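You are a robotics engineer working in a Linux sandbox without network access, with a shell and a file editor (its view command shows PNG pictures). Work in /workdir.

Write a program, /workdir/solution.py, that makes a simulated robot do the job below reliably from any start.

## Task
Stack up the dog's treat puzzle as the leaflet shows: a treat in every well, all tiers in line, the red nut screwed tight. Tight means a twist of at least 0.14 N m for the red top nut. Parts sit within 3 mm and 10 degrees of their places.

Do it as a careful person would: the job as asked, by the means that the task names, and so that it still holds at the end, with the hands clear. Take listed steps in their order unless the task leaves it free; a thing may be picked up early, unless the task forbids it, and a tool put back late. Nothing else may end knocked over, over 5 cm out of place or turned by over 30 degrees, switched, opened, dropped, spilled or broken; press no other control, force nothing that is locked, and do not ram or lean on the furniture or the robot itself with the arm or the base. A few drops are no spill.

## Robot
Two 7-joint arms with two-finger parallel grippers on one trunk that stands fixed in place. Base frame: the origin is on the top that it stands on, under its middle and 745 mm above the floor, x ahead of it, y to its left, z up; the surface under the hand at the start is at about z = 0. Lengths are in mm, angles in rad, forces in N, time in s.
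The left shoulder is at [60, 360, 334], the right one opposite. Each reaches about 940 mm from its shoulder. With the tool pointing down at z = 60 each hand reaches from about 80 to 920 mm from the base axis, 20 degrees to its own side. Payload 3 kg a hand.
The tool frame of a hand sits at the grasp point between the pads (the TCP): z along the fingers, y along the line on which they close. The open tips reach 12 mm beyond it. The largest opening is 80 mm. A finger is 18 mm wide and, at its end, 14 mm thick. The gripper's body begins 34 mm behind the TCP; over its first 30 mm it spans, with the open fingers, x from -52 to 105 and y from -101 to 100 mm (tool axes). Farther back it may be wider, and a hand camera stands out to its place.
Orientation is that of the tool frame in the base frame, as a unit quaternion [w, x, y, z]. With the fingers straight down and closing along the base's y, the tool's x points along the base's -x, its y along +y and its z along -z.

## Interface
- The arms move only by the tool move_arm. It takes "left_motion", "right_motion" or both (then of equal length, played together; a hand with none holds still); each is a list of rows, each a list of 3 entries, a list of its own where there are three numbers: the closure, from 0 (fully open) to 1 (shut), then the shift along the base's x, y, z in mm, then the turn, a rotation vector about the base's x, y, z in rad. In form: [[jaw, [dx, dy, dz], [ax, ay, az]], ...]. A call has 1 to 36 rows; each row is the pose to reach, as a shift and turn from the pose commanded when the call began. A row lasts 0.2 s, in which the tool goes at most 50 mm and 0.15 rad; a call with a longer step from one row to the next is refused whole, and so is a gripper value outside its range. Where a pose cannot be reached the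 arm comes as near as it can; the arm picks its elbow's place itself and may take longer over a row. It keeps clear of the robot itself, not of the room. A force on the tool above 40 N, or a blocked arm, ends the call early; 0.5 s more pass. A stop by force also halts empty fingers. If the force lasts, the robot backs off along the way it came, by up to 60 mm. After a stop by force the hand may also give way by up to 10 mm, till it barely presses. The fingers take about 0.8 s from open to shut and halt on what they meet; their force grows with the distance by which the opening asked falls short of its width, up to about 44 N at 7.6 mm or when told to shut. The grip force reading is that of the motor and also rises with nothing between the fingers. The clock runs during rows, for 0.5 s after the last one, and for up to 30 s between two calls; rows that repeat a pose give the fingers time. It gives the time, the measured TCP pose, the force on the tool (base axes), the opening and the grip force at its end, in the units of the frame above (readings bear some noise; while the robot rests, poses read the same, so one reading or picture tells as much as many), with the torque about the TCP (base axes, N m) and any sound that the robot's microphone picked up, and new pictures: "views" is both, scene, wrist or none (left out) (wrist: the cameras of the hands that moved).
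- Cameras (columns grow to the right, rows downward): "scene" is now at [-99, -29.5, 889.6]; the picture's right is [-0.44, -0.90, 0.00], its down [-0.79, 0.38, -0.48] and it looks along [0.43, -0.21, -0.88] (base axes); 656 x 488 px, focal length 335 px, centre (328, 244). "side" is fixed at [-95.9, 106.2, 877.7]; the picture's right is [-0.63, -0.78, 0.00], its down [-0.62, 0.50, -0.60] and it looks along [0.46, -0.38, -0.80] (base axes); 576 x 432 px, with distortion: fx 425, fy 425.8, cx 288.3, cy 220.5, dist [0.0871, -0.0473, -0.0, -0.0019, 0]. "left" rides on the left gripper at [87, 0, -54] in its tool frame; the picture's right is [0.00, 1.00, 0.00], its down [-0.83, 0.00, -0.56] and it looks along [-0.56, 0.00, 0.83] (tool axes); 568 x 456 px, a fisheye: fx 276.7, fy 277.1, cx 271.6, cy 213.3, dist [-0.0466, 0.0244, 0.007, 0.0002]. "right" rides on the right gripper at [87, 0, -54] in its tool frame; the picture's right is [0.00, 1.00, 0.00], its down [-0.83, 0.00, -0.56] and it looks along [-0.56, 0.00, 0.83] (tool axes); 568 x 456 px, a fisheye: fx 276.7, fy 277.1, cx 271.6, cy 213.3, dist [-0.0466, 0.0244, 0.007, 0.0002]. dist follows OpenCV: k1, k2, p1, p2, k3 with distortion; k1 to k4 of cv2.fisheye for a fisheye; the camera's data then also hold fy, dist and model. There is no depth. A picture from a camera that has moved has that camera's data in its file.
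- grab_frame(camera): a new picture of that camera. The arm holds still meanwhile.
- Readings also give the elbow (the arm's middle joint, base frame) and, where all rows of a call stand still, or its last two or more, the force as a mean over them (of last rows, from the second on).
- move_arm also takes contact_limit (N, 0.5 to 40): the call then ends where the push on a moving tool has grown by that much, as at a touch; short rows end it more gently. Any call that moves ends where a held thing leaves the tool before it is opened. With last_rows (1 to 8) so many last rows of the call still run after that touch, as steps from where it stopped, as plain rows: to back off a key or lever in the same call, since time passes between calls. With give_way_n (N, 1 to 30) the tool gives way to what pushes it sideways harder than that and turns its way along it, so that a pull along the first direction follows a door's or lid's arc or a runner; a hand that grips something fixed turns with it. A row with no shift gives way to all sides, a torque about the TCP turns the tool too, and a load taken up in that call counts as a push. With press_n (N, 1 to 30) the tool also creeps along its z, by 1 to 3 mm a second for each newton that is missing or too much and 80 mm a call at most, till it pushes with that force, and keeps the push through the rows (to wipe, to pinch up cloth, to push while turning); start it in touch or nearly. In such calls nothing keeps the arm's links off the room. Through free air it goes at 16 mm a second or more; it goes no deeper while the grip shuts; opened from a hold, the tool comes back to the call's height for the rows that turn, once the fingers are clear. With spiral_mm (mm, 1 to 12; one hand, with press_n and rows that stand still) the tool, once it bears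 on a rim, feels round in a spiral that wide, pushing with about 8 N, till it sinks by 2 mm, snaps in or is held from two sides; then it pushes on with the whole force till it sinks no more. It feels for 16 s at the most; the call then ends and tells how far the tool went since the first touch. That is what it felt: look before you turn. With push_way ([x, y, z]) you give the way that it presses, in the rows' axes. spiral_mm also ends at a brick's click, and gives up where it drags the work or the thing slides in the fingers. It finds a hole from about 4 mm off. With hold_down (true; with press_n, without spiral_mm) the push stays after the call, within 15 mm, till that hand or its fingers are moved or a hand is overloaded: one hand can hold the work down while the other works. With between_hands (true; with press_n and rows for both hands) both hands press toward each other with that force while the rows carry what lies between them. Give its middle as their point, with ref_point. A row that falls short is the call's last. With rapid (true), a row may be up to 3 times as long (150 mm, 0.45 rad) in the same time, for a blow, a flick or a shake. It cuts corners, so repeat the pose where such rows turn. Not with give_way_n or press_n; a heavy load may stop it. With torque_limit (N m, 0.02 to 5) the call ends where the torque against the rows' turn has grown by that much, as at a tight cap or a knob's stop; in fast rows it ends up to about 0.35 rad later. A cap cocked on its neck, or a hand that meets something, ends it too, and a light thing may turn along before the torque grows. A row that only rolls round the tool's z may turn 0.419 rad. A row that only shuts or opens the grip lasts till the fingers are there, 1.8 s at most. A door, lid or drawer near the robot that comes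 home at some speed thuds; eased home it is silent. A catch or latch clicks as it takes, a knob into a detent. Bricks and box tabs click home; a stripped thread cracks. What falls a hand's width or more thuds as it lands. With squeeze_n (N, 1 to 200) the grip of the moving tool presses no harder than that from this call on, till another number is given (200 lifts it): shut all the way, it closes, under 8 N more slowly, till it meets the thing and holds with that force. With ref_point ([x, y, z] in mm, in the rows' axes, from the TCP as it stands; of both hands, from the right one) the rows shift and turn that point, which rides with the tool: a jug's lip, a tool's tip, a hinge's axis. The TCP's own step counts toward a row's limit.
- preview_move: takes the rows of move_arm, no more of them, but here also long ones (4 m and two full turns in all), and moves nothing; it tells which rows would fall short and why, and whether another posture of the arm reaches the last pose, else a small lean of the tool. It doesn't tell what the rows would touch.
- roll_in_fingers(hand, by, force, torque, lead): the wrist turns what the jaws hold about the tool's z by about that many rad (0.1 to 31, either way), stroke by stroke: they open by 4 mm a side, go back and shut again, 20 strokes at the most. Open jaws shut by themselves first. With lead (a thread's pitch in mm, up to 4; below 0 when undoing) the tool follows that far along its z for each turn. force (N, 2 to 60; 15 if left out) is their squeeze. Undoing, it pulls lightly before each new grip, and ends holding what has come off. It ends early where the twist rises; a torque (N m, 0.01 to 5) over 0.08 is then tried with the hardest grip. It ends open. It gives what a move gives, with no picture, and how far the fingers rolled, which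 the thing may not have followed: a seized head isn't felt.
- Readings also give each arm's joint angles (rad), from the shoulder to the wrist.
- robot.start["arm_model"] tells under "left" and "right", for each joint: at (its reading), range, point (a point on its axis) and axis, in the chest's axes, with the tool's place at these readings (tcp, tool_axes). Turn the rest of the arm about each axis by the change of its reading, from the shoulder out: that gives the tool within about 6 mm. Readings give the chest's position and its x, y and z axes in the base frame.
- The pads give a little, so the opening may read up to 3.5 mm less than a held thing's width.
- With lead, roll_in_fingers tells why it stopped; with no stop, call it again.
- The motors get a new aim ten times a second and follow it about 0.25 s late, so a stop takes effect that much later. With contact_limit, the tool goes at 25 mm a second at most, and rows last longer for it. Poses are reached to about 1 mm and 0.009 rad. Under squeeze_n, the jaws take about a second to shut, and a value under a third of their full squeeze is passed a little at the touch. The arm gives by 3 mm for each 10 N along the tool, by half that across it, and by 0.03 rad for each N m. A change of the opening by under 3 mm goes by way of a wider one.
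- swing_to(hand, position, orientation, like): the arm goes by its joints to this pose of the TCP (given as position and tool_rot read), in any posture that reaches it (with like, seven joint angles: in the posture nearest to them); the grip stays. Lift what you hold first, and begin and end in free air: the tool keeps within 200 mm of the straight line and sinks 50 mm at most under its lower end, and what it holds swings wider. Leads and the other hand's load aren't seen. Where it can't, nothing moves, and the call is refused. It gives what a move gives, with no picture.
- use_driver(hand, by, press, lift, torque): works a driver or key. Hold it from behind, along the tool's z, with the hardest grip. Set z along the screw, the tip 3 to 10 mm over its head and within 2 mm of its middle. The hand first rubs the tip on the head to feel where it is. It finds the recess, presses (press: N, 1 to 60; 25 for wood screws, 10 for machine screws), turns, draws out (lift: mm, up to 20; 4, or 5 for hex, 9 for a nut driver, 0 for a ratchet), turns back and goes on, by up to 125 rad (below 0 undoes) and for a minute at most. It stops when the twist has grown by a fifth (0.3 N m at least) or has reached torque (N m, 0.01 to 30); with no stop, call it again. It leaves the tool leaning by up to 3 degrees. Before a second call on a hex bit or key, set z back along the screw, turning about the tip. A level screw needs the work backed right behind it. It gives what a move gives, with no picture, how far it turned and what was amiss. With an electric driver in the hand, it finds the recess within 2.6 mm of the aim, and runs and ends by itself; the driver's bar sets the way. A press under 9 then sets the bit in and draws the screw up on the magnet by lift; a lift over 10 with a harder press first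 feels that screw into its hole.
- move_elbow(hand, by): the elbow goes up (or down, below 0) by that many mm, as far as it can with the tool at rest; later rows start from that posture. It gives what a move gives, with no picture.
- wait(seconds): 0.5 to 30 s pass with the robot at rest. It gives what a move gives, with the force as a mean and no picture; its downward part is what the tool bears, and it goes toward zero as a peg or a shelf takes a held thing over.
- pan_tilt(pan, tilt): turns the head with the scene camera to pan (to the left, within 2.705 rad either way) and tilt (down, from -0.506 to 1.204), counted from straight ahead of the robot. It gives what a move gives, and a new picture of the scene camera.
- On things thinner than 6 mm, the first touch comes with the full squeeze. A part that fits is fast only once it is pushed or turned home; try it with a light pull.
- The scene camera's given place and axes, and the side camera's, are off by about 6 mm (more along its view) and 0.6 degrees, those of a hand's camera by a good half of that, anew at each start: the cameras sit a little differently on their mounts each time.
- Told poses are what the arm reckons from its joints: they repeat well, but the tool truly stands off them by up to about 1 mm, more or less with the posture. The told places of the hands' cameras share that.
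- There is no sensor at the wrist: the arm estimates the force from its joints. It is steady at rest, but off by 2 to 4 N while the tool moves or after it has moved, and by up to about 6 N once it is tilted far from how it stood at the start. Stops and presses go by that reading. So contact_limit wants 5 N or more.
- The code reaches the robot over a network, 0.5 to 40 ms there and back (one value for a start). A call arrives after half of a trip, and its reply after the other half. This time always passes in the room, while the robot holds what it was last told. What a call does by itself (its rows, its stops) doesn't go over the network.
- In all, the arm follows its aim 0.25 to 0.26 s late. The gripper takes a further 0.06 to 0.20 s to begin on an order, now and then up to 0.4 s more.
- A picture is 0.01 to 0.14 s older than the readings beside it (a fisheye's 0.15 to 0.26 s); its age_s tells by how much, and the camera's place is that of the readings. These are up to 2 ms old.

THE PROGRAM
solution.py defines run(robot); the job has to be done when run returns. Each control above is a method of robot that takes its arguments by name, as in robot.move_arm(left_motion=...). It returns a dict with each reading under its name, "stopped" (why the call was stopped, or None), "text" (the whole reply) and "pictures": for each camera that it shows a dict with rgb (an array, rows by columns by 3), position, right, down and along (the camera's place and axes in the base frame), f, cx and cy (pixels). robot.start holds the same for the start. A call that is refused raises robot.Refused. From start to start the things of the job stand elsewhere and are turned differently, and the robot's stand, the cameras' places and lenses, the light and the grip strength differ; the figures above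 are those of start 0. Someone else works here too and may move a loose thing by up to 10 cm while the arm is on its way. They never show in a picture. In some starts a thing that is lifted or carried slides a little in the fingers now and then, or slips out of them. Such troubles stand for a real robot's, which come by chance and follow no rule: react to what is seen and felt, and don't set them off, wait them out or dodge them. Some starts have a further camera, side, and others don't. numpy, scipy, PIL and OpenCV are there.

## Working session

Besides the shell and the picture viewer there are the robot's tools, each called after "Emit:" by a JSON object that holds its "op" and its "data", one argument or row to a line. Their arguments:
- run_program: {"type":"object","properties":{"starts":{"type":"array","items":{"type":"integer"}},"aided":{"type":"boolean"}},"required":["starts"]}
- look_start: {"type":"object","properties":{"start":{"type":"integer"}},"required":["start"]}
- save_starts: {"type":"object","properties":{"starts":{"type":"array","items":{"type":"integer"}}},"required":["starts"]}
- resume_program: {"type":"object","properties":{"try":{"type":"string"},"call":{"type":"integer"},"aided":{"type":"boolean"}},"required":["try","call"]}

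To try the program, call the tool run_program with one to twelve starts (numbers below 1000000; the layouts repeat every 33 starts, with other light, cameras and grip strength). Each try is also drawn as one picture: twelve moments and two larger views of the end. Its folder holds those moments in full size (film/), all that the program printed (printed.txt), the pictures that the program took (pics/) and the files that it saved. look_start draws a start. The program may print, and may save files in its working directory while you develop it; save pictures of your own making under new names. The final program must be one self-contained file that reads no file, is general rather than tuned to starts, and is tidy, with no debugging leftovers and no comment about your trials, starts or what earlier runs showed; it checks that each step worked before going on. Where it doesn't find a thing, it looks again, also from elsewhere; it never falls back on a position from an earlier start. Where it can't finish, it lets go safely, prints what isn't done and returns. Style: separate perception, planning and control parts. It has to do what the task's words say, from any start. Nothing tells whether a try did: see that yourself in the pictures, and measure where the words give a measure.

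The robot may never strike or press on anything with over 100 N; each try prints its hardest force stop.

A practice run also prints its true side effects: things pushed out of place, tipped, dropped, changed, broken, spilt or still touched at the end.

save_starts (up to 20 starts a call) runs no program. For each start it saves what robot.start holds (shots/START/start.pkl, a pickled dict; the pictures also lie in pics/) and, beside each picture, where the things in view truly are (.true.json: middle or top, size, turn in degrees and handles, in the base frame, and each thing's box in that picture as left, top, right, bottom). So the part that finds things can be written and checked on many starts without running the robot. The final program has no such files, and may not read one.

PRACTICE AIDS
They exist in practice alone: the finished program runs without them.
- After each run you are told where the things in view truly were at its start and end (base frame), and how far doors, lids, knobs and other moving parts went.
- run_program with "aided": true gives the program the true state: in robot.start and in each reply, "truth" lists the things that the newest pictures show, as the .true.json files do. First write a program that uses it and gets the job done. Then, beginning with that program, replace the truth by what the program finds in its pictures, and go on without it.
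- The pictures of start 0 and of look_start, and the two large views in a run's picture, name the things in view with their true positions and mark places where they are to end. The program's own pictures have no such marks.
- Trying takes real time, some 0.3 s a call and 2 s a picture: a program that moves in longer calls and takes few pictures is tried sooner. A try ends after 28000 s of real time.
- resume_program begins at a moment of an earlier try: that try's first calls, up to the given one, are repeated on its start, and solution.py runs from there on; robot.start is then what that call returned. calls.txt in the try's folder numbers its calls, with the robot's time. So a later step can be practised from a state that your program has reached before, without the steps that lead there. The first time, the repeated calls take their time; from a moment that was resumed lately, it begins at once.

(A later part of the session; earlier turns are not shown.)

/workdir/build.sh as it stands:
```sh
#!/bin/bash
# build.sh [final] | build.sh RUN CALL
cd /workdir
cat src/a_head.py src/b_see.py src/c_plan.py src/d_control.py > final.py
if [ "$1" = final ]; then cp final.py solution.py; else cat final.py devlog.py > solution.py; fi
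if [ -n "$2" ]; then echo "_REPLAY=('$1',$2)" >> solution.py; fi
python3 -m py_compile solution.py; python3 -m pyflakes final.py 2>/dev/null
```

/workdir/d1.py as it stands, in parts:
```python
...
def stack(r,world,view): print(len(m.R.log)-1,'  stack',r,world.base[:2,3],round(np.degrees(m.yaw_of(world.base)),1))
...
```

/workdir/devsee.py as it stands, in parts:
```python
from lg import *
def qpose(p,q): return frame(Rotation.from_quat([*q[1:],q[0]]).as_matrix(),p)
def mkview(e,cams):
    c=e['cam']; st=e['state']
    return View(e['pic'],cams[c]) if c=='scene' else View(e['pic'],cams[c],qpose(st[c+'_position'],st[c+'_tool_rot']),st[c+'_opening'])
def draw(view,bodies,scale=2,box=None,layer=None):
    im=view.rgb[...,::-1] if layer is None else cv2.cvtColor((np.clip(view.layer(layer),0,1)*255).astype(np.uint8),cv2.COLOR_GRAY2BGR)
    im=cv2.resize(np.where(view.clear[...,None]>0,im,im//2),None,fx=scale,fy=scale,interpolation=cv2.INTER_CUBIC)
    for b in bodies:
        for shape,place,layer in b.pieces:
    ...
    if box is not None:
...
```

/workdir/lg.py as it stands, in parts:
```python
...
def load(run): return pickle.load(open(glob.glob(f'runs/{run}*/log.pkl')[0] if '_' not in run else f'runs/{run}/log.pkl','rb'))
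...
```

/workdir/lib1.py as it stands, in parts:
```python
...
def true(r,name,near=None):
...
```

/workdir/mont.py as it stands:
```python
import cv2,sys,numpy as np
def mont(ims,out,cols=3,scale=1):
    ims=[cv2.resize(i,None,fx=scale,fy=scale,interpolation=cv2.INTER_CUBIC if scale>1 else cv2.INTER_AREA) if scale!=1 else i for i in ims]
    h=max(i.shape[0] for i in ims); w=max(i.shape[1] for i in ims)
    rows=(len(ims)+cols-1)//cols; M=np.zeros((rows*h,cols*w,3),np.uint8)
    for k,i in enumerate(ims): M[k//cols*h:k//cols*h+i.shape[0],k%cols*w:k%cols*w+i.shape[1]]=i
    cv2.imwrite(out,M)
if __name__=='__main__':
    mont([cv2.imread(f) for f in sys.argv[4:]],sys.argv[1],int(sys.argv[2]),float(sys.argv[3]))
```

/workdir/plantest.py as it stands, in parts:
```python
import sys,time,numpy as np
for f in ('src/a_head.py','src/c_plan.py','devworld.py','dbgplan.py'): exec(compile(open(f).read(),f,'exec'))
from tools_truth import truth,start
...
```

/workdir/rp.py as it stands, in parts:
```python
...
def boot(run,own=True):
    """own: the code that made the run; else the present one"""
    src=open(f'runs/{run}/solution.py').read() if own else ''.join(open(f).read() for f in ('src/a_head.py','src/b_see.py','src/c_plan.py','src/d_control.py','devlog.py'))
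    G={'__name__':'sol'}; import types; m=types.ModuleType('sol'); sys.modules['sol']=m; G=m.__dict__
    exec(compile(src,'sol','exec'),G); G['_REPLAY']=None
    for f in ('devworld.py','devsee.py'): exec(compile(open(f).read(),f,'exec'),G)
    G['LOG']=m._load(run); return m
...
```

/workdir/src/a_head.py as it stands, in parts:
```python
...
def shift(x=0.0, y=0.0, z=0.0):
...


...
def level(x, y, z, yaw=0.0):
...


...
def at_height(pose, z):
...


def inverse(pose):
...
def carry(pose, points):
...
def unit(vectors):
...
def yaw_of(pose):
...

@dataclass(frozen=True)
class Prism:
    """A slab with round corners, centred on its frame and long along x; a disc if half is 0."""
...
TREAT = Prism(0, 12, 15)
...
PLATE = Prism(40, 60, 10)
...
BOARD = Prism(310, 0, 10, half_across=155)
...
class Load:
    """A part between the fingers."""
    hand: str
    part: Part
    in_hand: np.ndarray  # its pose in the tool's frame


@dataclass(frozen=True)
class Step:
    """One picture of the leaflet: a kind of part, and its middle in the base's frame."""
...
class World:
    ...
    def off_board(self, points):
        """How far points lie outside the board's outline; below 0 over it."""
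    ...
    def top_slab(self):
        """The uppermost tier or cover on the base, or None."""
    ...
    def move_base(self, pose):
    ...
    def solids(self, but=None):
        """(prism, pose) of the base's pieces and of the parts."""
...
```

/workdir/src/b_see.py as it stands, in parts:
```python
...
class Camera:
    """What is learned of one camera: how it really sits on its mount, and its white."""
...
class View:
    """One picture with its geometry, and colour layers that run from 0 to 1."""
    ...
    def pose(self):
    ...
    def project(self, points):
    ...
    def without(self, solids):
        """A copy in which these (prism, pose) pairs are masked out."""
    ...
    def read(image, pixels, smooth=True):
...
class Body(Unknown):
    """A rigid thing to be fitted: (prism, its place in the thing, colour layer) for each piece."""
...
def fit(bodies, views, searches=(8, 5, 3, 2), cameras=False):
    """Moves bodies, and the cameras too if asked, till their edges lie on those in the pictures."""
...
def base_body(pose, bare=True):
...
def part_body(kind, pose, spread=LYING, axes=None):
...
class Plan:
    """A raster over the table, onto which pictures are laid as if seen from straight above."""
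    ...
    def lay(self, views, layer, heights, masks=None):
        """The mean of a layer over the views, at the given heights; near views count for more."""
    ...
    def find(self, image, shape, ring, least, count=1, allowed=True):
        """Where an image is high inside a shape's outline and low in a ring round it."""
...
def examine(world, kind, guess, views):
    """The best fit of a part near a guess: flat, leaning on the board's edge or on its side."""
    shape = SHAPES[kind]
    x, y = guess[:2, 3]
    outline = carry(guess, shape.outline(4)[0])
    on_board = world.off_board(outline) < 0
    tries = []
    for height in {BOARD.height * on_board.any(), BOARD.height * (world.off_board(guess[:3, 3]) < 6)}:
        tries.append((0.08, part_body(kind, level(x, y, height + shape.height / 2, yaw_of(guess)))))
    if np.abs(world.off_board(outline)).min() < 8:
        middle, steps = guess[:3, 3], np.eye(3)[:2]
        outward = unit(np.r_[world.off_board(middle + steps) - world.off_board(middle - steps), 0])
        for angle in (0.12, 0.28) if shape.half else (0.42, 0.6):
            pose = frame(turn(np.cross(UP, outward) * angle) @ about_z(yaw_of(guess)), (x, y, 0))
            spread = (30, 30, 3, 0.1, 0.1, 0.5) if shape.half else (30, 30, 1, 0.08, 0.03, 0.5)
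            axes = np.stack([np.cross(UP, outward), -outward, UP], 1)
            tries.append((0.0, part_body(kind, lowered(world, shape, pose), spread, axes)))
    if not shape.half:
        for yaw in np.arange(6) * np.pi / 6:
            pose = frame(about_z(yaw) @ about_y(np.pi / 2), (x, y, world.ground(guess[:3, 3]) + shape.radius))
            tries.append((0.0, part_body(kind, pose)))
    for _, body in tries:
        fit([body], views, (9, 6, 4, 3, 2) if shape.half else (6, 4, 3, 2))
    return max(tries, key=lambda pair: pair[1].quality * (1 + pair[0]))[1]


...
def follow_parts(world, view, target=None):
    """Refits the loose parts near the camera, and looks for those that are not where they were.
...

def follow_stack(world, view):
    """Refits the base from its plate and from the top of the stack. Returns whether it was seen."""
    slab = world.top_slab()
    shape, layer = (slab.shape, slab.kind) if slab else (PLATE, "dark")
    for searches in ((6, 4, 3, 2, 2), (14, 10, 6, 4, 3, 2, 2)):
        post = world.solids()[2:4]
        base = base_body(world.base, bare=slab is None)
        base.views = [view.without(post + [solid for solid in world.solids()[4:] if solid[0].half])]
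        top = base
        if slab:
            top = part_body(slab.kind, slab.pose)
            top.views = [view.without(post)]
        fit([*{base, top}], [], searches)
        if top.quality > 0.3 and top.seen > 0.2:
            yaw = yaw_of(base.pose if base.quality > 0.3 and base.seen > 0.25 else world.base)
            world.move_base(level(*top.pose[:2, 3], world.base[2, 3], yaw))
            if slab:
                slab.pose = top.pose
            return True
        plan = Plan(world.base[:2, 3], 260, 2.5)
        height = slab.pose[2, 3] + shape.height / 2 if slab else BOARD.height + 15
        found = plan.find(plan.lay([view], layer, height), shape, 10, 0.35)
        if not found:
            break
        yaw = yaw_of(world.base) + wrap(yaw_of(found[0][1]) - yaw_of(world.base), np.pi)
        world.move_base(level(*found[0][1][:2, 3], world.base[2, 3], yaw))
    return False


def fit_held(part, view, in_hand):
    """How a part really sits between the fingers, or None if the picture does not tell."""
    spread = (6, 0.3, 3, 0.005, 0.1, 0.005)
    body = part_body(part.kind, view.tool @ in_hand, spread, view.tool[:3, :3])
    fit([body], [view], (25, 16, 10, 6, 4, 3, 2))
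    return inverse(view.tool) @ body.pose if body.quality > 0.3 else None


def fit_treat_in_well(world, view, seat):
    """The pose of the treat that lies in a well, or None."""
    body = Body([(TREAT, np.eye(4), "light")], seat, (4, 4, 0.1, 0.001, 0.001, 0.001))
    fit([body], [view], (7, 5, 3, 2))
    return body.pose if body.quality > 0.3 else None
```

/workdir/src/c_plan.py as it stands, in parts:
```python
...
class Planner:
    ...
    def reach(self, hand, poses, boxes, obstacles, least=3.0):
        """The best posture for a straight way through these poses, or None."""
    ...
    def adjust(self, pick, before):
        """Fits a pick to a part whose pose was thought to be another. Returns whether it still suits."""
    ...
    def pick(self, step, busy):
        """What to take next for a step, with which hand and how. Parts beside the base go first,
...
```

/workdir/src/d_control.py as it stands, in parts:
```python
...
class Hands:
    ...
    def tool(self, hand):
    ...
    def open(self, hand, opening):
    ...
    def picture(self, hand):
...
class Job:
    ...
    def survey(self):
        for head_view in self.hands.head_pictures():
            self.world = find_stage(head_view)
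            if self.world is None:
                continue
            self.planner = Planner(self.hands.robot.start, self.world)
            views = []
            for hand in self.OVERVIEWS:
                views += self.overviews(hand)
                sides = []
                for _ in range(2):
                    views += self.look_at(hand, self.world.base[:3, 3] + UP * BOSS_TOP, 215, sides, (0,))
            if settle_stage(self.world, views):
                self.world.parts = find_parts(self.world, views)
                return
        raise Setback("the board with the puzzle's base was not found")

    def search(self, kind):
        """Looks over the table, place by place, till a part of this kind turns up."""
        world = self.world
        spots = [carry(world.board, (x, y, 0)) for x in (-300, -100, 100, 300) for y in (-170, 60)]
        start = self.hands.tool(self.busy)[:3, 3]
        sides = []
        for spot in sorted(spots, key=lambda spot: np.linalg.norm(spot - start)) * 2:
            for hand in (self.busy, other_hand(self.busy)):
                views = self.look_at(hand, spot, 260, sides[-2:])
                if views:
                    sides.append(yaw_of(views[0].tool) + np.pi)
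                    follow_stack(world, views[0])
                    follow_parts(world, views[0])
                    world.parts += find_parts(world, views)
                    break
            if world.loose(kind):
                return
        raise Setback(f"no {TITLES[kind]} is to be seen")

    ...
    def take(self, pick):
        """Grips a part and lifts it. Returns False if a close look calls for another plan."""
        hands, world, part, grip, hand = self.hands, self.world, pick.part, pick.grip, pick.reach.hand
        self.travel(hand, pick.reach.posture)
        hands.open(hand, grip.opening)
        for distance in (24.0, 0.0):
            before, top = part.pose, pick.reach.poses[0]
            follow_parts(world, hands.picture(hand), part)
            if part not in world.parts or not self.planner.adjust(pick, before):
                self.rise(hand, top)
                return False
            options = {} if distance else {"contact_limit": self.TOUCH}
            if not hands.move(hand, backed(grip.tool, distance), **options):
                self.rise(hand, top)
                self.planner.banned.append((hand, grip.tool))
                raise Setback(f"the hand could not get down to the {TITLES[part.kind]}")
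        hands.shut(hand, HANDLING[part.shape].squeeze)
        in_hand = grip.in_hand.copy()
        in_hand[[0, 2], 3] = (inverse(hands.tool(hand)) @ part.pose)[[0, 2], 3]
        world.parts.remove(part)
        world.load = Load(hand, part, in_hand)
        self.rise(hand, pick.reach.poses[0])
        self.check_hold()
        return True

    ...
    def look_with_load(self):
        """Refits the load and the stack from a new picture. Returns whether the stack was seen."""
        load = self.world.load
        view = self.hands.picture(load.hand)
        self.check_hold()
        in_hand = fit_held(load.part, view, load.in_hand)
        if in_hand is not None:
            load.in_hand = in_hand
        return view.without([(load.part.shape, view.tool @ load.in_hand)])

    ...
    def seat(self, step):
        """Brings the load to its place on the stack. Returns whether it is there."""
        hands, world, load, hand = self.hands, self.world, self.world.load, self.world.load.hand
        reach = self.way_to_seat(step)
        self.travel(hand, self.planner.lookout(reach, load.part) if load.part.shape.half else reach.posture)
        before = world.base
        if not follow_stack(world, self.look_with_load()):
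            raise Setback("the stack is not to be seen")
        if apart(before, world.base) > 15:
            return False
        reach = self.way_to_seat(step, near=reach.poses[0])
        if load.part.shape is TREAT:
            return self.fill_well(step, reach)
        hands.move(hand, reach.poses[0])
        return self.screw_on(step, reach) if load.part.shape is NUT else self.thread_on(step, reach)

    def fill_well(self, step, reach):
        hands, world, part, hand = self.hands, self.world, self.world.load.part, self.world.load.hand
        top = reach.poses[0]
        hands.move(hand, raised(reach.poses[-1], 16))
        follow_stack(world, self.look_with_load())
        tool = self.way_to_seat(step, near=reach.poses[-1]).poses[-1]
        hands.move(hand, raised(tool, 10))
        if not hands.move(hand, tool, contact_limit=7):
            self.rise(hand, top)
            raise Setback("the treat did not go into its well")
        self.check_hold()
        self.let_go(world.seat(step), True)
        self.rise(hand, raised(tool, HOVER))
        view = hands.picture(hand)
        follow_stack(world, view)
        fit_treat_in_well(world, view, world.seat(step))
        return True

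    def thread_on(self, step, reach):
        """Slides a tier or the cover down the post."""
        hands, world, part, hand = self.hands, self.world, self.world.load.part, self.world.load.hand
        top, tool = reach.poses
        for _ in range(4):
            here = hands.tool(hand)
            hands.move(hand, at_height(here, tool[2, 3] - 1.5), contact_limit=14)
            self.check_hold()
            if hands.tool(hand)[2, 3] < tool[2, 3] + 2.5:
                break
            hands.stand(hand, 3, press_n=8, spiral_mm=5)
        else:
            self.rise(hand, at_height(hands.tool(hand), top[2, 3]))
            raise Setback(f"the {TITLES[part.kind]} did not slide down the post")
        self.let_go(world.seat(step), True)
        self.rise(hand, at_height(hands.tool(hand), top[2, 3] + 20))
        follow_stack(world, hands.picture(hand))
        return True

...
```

View /workdir/v/a.png

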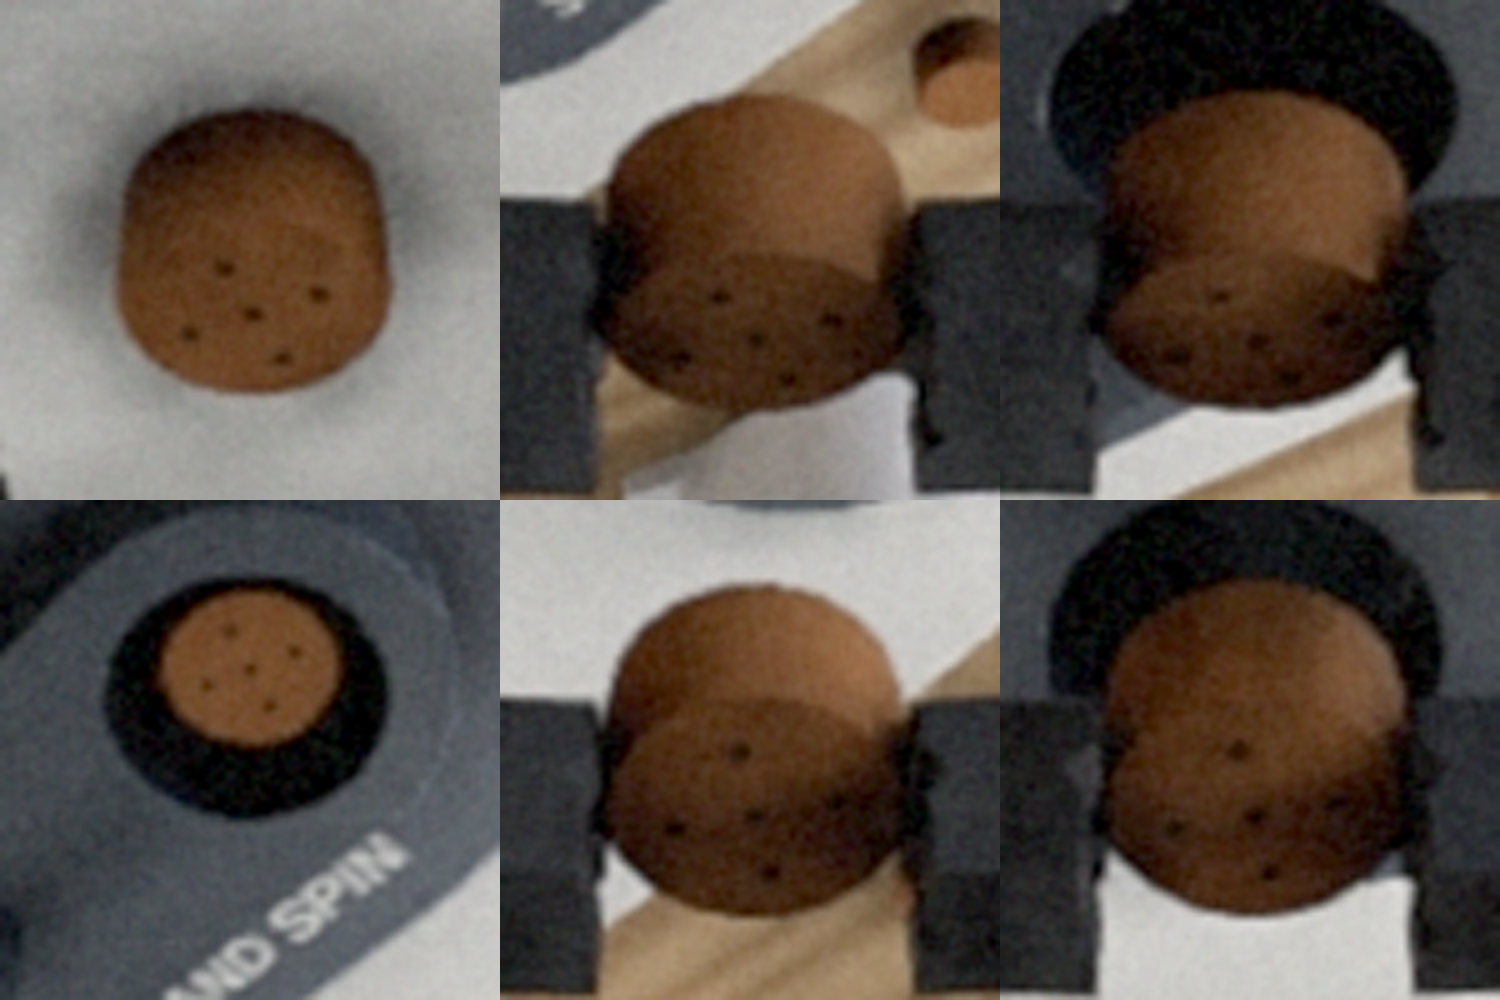

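```bash
cd /workdir; for d in runs/015_start*; do echo $d; grep -E "left the tool|Trying|REPLAN|Giving|Not done" $d/printed.txt | cut -c1-150 | uniq -c; done; cat runs/019_start11/printed.txt | cut -c1-150 | head -24
```

```text
runs/015_start1
      1 Trying again: the treat did not go into its well
      1 100 t158 take teal r [663.3 -446.7 17.5] tilt 8 REPLAN 
      1 Trying again: the orange tier did not slide down the post
      1 Trying again: the left arm finds no way to its goal
      1 Trying again: the hand could not get down to the treat
      1 Trying again: the left arm finds no way to its goal
runs/015_start11
      1 Trying again: the left arm finds no way to its goal
      1 70 t118 take treat l [98.5 -156.9 7.5] tilt 0 REPLAN 
      1 75 t123 take treat l [99.1 -156.3 7.5] tilt 0 REPLAN 
      2 Trying again: the hand could not get down to the treat
      2 Trying again: the left arm finds no way to its goal
      2 Trying again: the treat did not go into its well
     11 Trying again: the treat cannot be gripped where it lies
      1 Giving up: the treat cannot be gripped where it lies
      1 Not done: treat, purple tier, treat, treat, yellow cover, red nut
runs/015_start4
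      2 Trying again: the left arm finds no way to its goal
      4 Trying again: the hand could not get down to the treat
      2 Trying again: the left arm finds no way to its goal
      1 Trying again: the right arm finds no way to its goal
      2 Trying again: the left arm finds no way to its goal
      1 Trying again: the hand could not get down to the treat
      1 Trying again: the right arm finds no way to its goal
      1 Trying again: the left arm finds no way to its goal
      5 Trying again: the treat cannot be gripped where it lies
      1 Giving up: the treat cannot be gripped where it lies
      1 Not done: treat, yellow cover, red nut
runs/015_start7
      2 Trying again: the left arm finds no way to its goal
      1 235 t344 take purple l [172.9 -2.1 19.5] tilt 16 REPLAN 
     10 Trying again: the purple tier cannot be gripped where it lies
      1 Giving up: the purple tier cannot be gripped where it lies
      1 Not done: purple tier, treat, treat, yellow cover, red nut
32 t59 survey 13 parts; mounts [1.6 -1.6 0.1] [0.4 0.5 1.1]
42 t86 take treat l [363.9 -126.6 17.5] tilt 0  
54 t99   seat treat True true off [1.4 0.7 0.5] tilt 0
66 t118 take treat l [261.9 -320.6 7.5] tilt 0  
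   !68 refused swing_to it found no way there; nothing moved
   !70 refused swing_to it found no way there; nothing moved
85 t138   seat treat True true off [-3.5 2.8 0.5] tilt 0
   !96 move_arm stopped in row 4 (right hand): the held thing left the tool; the commanded pose is now the measured one
Trying again: the teal tier is not between the fingers
110 t173 take teal r [708.7 -384.2 17.9] tilt 11  
119 t188   seat teal True true off [0.0 0.0 0.0] tilt 0 yaw 0
130 t204 take treat l [212.9 -274.1 7.5] tilt 0  
144 t218   seat treat True true off [5.7 -0.7 0.5] tilt 0
real 302 s; cpu 19 calls 153
Traceback (most recent call last):
  File "solution.py", line 1922, in run
    try: _run(r)
         ~~~~^^^
  File "solution.py", line 1850, in run
    job.work()
```

```bash
cd /workdir; sed -n '80,93p;165,176p' runs/019_start4/calls.txt | tr '\n' ';'; echo; sed -n '86,98p' runs/019_start11/calls.txt | tr '\n' ';'; echo; grep -n "HANDLING = \|def shut" -A2 runs/015_start4/solution.py; grep -c . runs/015_start4/printed.txt; grep -n "take teal\|take orange" runs/015_start{4,11}/printed.txt; python3 mont.py v/a.png 3 1 runs/019_start4/pics/{102,105,114}_right.png runs/019_start4/pics/{197,200,207}_left.png
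```

```text
80 121.9 s swing_to;81 124.6 s swing_to;82 125.9 s move_arm;83 126.9 s wait;84 127.0 s grab_frame;85 128.3 s move_arm;86 129.3 s wait;87 129.3 s grab_frame;88 131.0 s move_arm;89 132.6 s move_arm;90 133.9 s move_arm;91 135.0 s swing_to;92 139.2 s swing_to;93 140.2 s wait;165 242.5 s move_arm;166 243.5 s wait;167 243.5 s grab_frame;168 244.9 s move_arm;169 245.9 s wait;170 245.9 s grab_frame;171 247.6 s move_arm;172 249.4 s move_arm;173 250.8 s move_arm;174 251.9 s swing_to;175 254.1 s swing_to;176 255.1 s wait;
86 145.0 s move_arm;87 146.0 s wait;88 146.0 s grab_frame;89 147.3 s move_arm;90 148.3 s wait;91 148.3 s grab_frame;92 150.0 s move_arm;93 151.8 s move_arm;94 153.7 s move_arm;95 157.2 s swing_to;96 158.3 s wait;97 158.3 s grab_frame;98 162.7 s swing_to;
978:HANDLING = {TREAT: Handling(4.5, 40, 6), TIER: Handling(-1, 68, 200),
979-            COVER: Handling(1.5, 68, 200), NUT: Handling(0, 52, 15)}
980-PAD = 8.0  # from the TCP to the point between the pads
--
1401:    def shut(self, hand, squeeze):
1402-        self.jaws[hand] = 1.0
1403-        self.stand(hand, 2, squeeze_n=squeeze)
72
runs/015_start4/printed.txt:6:89 t131 take teal r [653.3 -461.5 17.3] tilt 8  
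runs/015_start4/printed.txt:12:154 t214 take orange l [324.1 11.9 21.2] tilt 0  
runs/015_start11/printed.txt:20:129 t183 take teal r [705.9 -386.1 18.0] tilt 12  
runs/015_start11/printed.txt:33:209 t288 take orange l [300.0 -85.3 21.3] tilt 0  
```

View /workdir/v/a.png

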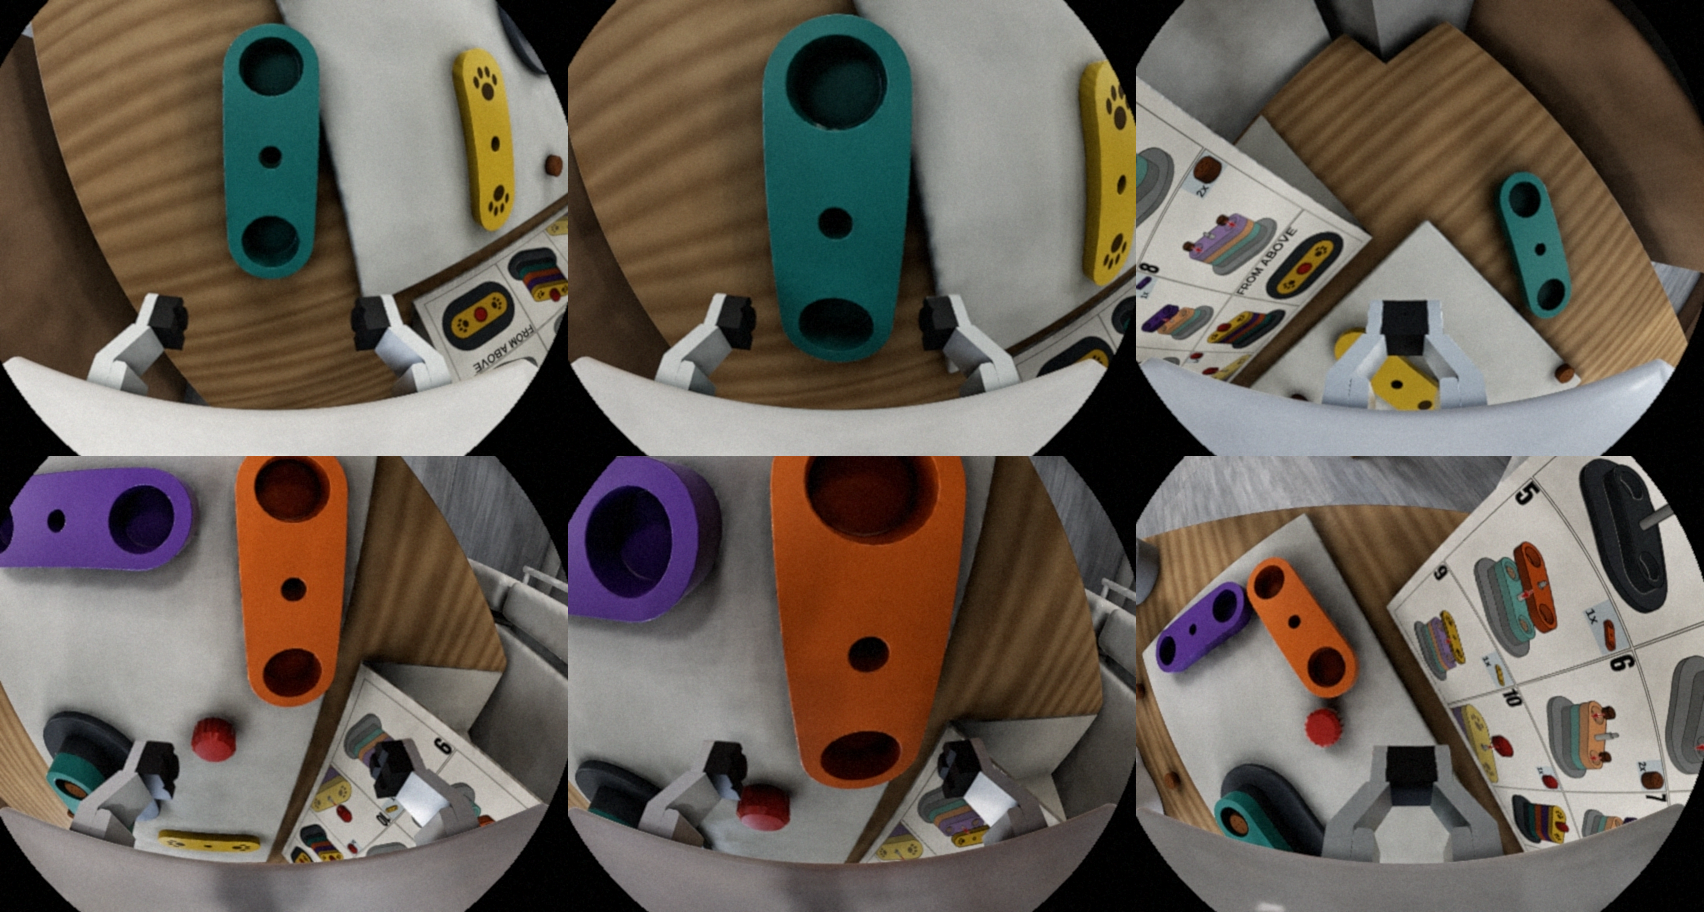

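```bash
cd /workdir; python3 - <<'E'
import re
def sub(f,a,b):
    s=open(f).read(); assert s.count(a)==1,(f,a,s.count(a)); open(f,'w').write(s.replace(a,b))
A,B,D='src/a_head.py','src/b_see.py','src/d_control.py'
sub(A,"""    in_hand: np.ndarray  # its pose in the tool's frame

""","""    in_hand: np.ndarray  # its pose in the tool's frame
    looks: np.ndarray  # the same as the camera alone makes it out, which serves to notice a slide
    slid: bool = False

""")
sub(B,'''def fit_held(part, view, in_hand):
    """How a part really sits between the fingers, or None if the picture does not tell."""
    spread = (6, 0.3, 3, 0.005, 0.1, 0.005)
    body = part_body(part.kind, view.tool @ in_hand, spread, view.tool[:3, :3])
    fit([body], [view], (25, 16, 10, 6, 4, 3, 2))
    return inverse(view.tool) @ body.pose if body.quality > 0.3 else None
''','''def pinpoint(part, views):
    """Refits a part's place from the pictures of one approach, which share the arm's own error."""
    body = part_body(part.kind, part.pose, (5, 5, 0.6, 0.001, 0.001, 0.05 if part.shape.half else 0.001))
    fit([body], views, (3, 2, 2))
    if body.quality > 0.3:
        part.pose = body.pose


def fit_held(part, view, in_hand):
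    """How a part seems to sit between the fingers, or None if the picture does not tell.
    Of a small part, one picture cannot tell the distance."""
    spread = (6, 0.3, 3, 0.005, 0.1, 0.005) if part.shape.half else (6, 0.3, 0.05, 0.005, 0.005, 0.005)
    bodies = [part_body(part.kind, view.tool @ in_hand, spread, view.tool[:3, :3]) for _ in range(2)]
    fit(bodies[:1], [view], (5, 4, 3, 2))
    fit(bodies[1:], [view], (25, 16, 10, 6, 4, 3, 2))
    body = max(bodies, key=lambda body: body.quality)
    return inverse(view.tool) @ body.pose if body.quality > 0.3 else None


def follow_load(load, view):
    """Notices whether the load has slid in the fingers."""
    looks = fit_held(load.part, view, load.looks)
    if looks is None:
        return
    rims = load.part.shape.rims()
    if np.linalg.norm(carry(looks, rims) - carry(load.looks, rims), axis=1).max() > 1.5:
        load.in_hand, load.looks, load.slid = looks @ inverse(load.looks) @ load.in_hand, looks, True
''')
sub(B,'''    body = Body([(TREAT, np.eye(4), "light")], seat, (4, 4, 0.1, 0.001, 0.001, 0.001))
    fit([body], [view], (7, 5, 3, 2))''','''    face = (Prism(0, TREAT.radius, 0.01), shift(z=TREAT.height / 2), "light")
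    body = Body([face], seat, (4, 4, 0.1, 0.001, 0.001, 0.001))
    fit([body], [view], (7, 5, 3, 2))''')
sub(B,'''def follow_stack(world, view):
    """Refits the base from its plate and from the top of the stack. Returns whether it was seen."""
    slab = world.top_slab()
    shape, layer = (slab.shape, slab.kind) if slab else (PLATE, "dark")
    for searches in ((6, 4, 3, 2, 2), (14, 10, 6, 4, 3, 2, 2)):
        post = world.solids()[2:4]
        base = base_body(world.base, bare=slab is None)
        base.views = [view.without(post + [solid for solid in world.solids()[4:] if solid[0].half])]
        top = base
        if slab:
            top = part_body(slab.kind, slab.pose)
            top.views = [view.without(post)]
        fit([*{base, top}], [], searches)
        if top.quality > 0.3 and top.seen > 0.2:
            yaw = yaw_of(base.pose if base.quality > 0.3 and base.seen > 0.25 else world.base)
            world.move_base(level(*top.pose[:2, 3], world.base[2, 3], yaw))
            if slab:
                slab.pose = top.pose
            return True
        plan = Plan(world.base[:2, 3], 260, 2.5)
        height = slab.pose[2, 3] + shape.height / 2 if slab else BOARD.height + 15
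        found = plan.find(plan.lay([view], layer, height), shape, 10, 0.35)''','''def follow_stack(world, views):
    """Refits the base from its plate and from the top of the stack. Returns whether it was seen."""
    slab = world.top_slab()
    shape, layer = (slab.shape, slab.kind) if slab else (PLATE, "dark")
    for searches in ((6, 4, 3, 2, 2), (14, 10, 6, 4, 3, 2, 2)):
        post = world.solids()[2:4]
        slabs = [solid for solid in world.solids()[4:] if solid[0].half]
        top = base = base_body(world.base, bare=slab is None)
        base.views = [view.without(post + slabs) for view in views]
        if slab:
            top = part_body(slab.kind, slab.pose)
            top.views = [view.without(post) for view in views]
        top.spread[2] = 0.6
        fit([*{base, top}], [], searches)
        if top.quality > 0.3 and top.seen > 0.2:
            yaw = yaw_of(base.pose if base.quality > 0.3 and base.seen > 0.25 else world.base)
            world.move_base(level(*top.pose[:2, 3], world.base[2, 3], yaw))
            if slab:
                slab.pose = at_height(top.pose, slab.pose[2, 3])
            return True
        plan = Plan(world.base[:2, 3], 260, 2.5)
        height = slab.pose[2, 3] + shape.height / 2 if slab else BOARD.height + 15
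        found = plan.find(plan.lay(views[-1:], layer, height), shape, 10, 0.35)''')
s=open(D).read()
s=s.replace("follow_stack(world, views[0])","follow_stack(world, views)").replace("follow_stack(world, hands.picture(hand))","follow_stack(world, [hands.picture(hand)])").replace("follow_stack(world, view)","follow_stack(world, [view])")
open(D,'w').write(s)
sub(D,'''        for distance in (24.0, 0.0):
            before, top = part.pose, pick.reach.poses[0]
            follow_parts(world, hands.picture(hand), part)
            if part not in world.parts or not self.planner.adjust(pick, before):
''','''        views = []
        for distance in (24.0, 0.0):
            before, top = part.pose, pick.reach.poses[0]
            views.append(hands.picture(hand).without(world.solids(but=part)))
            follow_parts(world, views[-1], part)
            pinpoint(part, views)
            if part not in world.parts or not self.planner.adjust(pick, before):
''')
sub(D,'''        world.parts.remove(part)
        world.load = Load(hand, part, in_hand)
''','''        looks = fit_held(part, hands.picture(hand), in_hand)
        world.parts.remove(part)
        world.load = Load(hand, part, in_hand, in_hand if looks is None else looks)
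''')
sub(D,'''        in_hand = fit_held(load.part, view, load.in_hand)
        if in_hand is not None:
            load.in_hand = in_hand
        return view.without([(load.part.shape, view.tool @ load.in_hand)])''','''        follow_load(load, view)
        return view.without([(load.part.shape, view.tool @ load.looks)])''')
sub(D,'''        if not follow_stack(world, self.look_with_load()):
''','''        view = self.look_with_load()
        if not follow_stack(world, [view]):
''')
sub(D,"return self.fill_well(step, reach)","return self.fill_well(step, reach, view)")
sub(D,"def fill_well(self, step, reach):","def fill_well(self, step, reach, view):")
sub(D,"        follow_stack(world, self.look_with_load())\n","        follow_stack(world, [view, self.look_with_load()])\n")
E
grep -n "def follow_parts" -A28 src/b_see.py | grep -n "without"; python3 - <<'E'
import json,glob,collections
c=collections.Counter()
for f in glob.glob('/workdir/shots/*/pics/000_scene.true.json'):
    T=json.load(open(f)); T=T if isinstance(T,list) else T.get('things',T)
    for t in T:
        if 'treat' in t['name'] or 'nut' in t['name']: c[(t['name'].split()[-1] if 'nut' in t['name'] else 'treat',round(t.get('tilt',0)/10)*10)]+=1
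print(sorted(c.items()))
E
```

```text
8:467-        sight = view.without(world.solids(but=part))
[(('nut', 0), 30), (('nut', 20), 3), (('treat', 0), 238), (('treat', 30), 6), (('treat', 40), 3), (('treat', 90), 17)]
```

```bash
cd /workdir; cat > z.py <<'E'
from rp import *
import json,cv2,types
G={}; exec(open('src/a_head.py').read().replace('@dataclass','@dataclass')+open('src/b_see.py').read(),sys.modules[__name__].__dict__)
ims=[]
for f in sorted(glob.glob('runs/019_start31/pics/*.json')):
    j=json.load(open(f))
    if j.get('model')!='fisheye': continue
    j['rgb']=cv2.imread(f[:-4]+'png'); v=View(j,Camera()); p=np.array([323.7,-383.9,12.])
    d=np.linalg.norm(v.pose[:3,3]-p); u=v.project(p)
    if d<330 and np.hypot(*(u-v.centre))<230 and u[1]<360:
        r=int(7000/d); im=cv2.getRectSubPix(j['rgb'],(2*r,2*r),tuple(map(float,u))); im=(255*(im/255)**.7).astype(np.uint8)
        im=cv2.resize(im,(240,240),interpolation=cv2.INTER_CUBIC); w=v.pose[:3,3]-p
        cv2.putText(im,f'{f[-14:-5]} az{np.degrees(np.arctan2(w[1],w[0])):.0f} d{d:.0f}',(2,14),0,.45,(0,255,0)); ims.append(im)
mont(ims,'v/a.png',6); print(len(ims))
E
python3 z.py
```

```text
25
```

View /workdir/v/a.png

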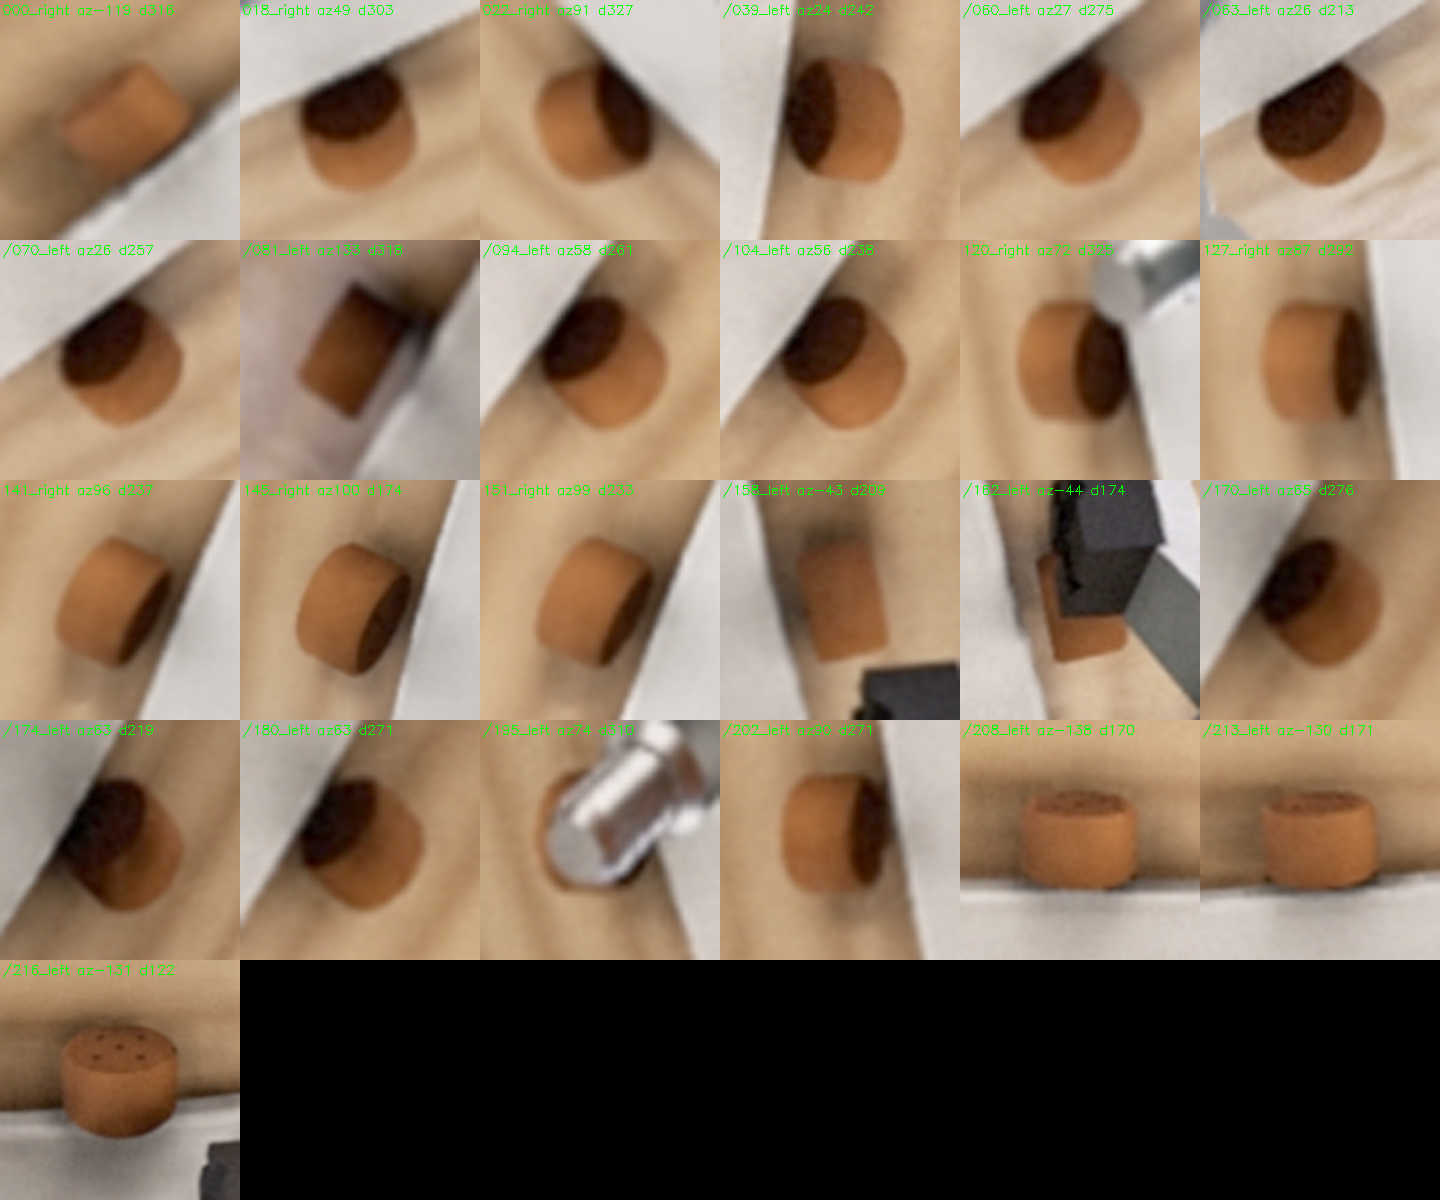

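```bash
cd /workdir; cat > ed.py <<'E'
A,B,C,D='src/a_head.py','src/b_see.py','src/c_plan.py','src/d_control.py'
def sub(f,a,b):
    s=open(f).read(); assert s.count(a)==1,(f,a,s.count(a)); open(f,'w').write(s.replace(a,b))
def put(f,start,end,new):
    """replace from the text start up to (not including) the text end"""
    s=open(f).read(); assert s.count(start)==1,(f,start,s.count(start)); i=s.index(start); j=s.index(end,i+len(start)) if end else len(s)
    open(f,'w').write(s[:i]+new+s[j:])
E
python3 - <<'E'
from ed import *
sub(B,'''    if np.abs(world.off_board(outline)).min() < 8:
        middle, steps = guess[:3, 3], np.eye(3)[:2]
        outward = unit(np.r_[world.off_board(middle + steps) - world.off_board(middle - steps), 0])
''','''    middle, steps = guess[:3, 3], np.eye(3)[:2]
    outward = unit(np.r_[world.off_board(middle + steps) - world.off_board(middle - steps), 0])
    if np.abs(world.off_board(outline)).min() < 8:
''')
sub(B,'''    if not shape.half:
        for yaw in np.arange(6) * np.pi / 6:
''','''    if not shape.half:  # what has tipped off the board has its top outward
        for yaw in np.arctan2(outward[1], outward[0]) + np.radians(np.arange(-75, 76, 30)):
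''')
E
sed -i 's/^    wrap_(.take.,took)/    wrap_("take",took)/' devlog.py; ./build.sh
```

```text
(no output)
```

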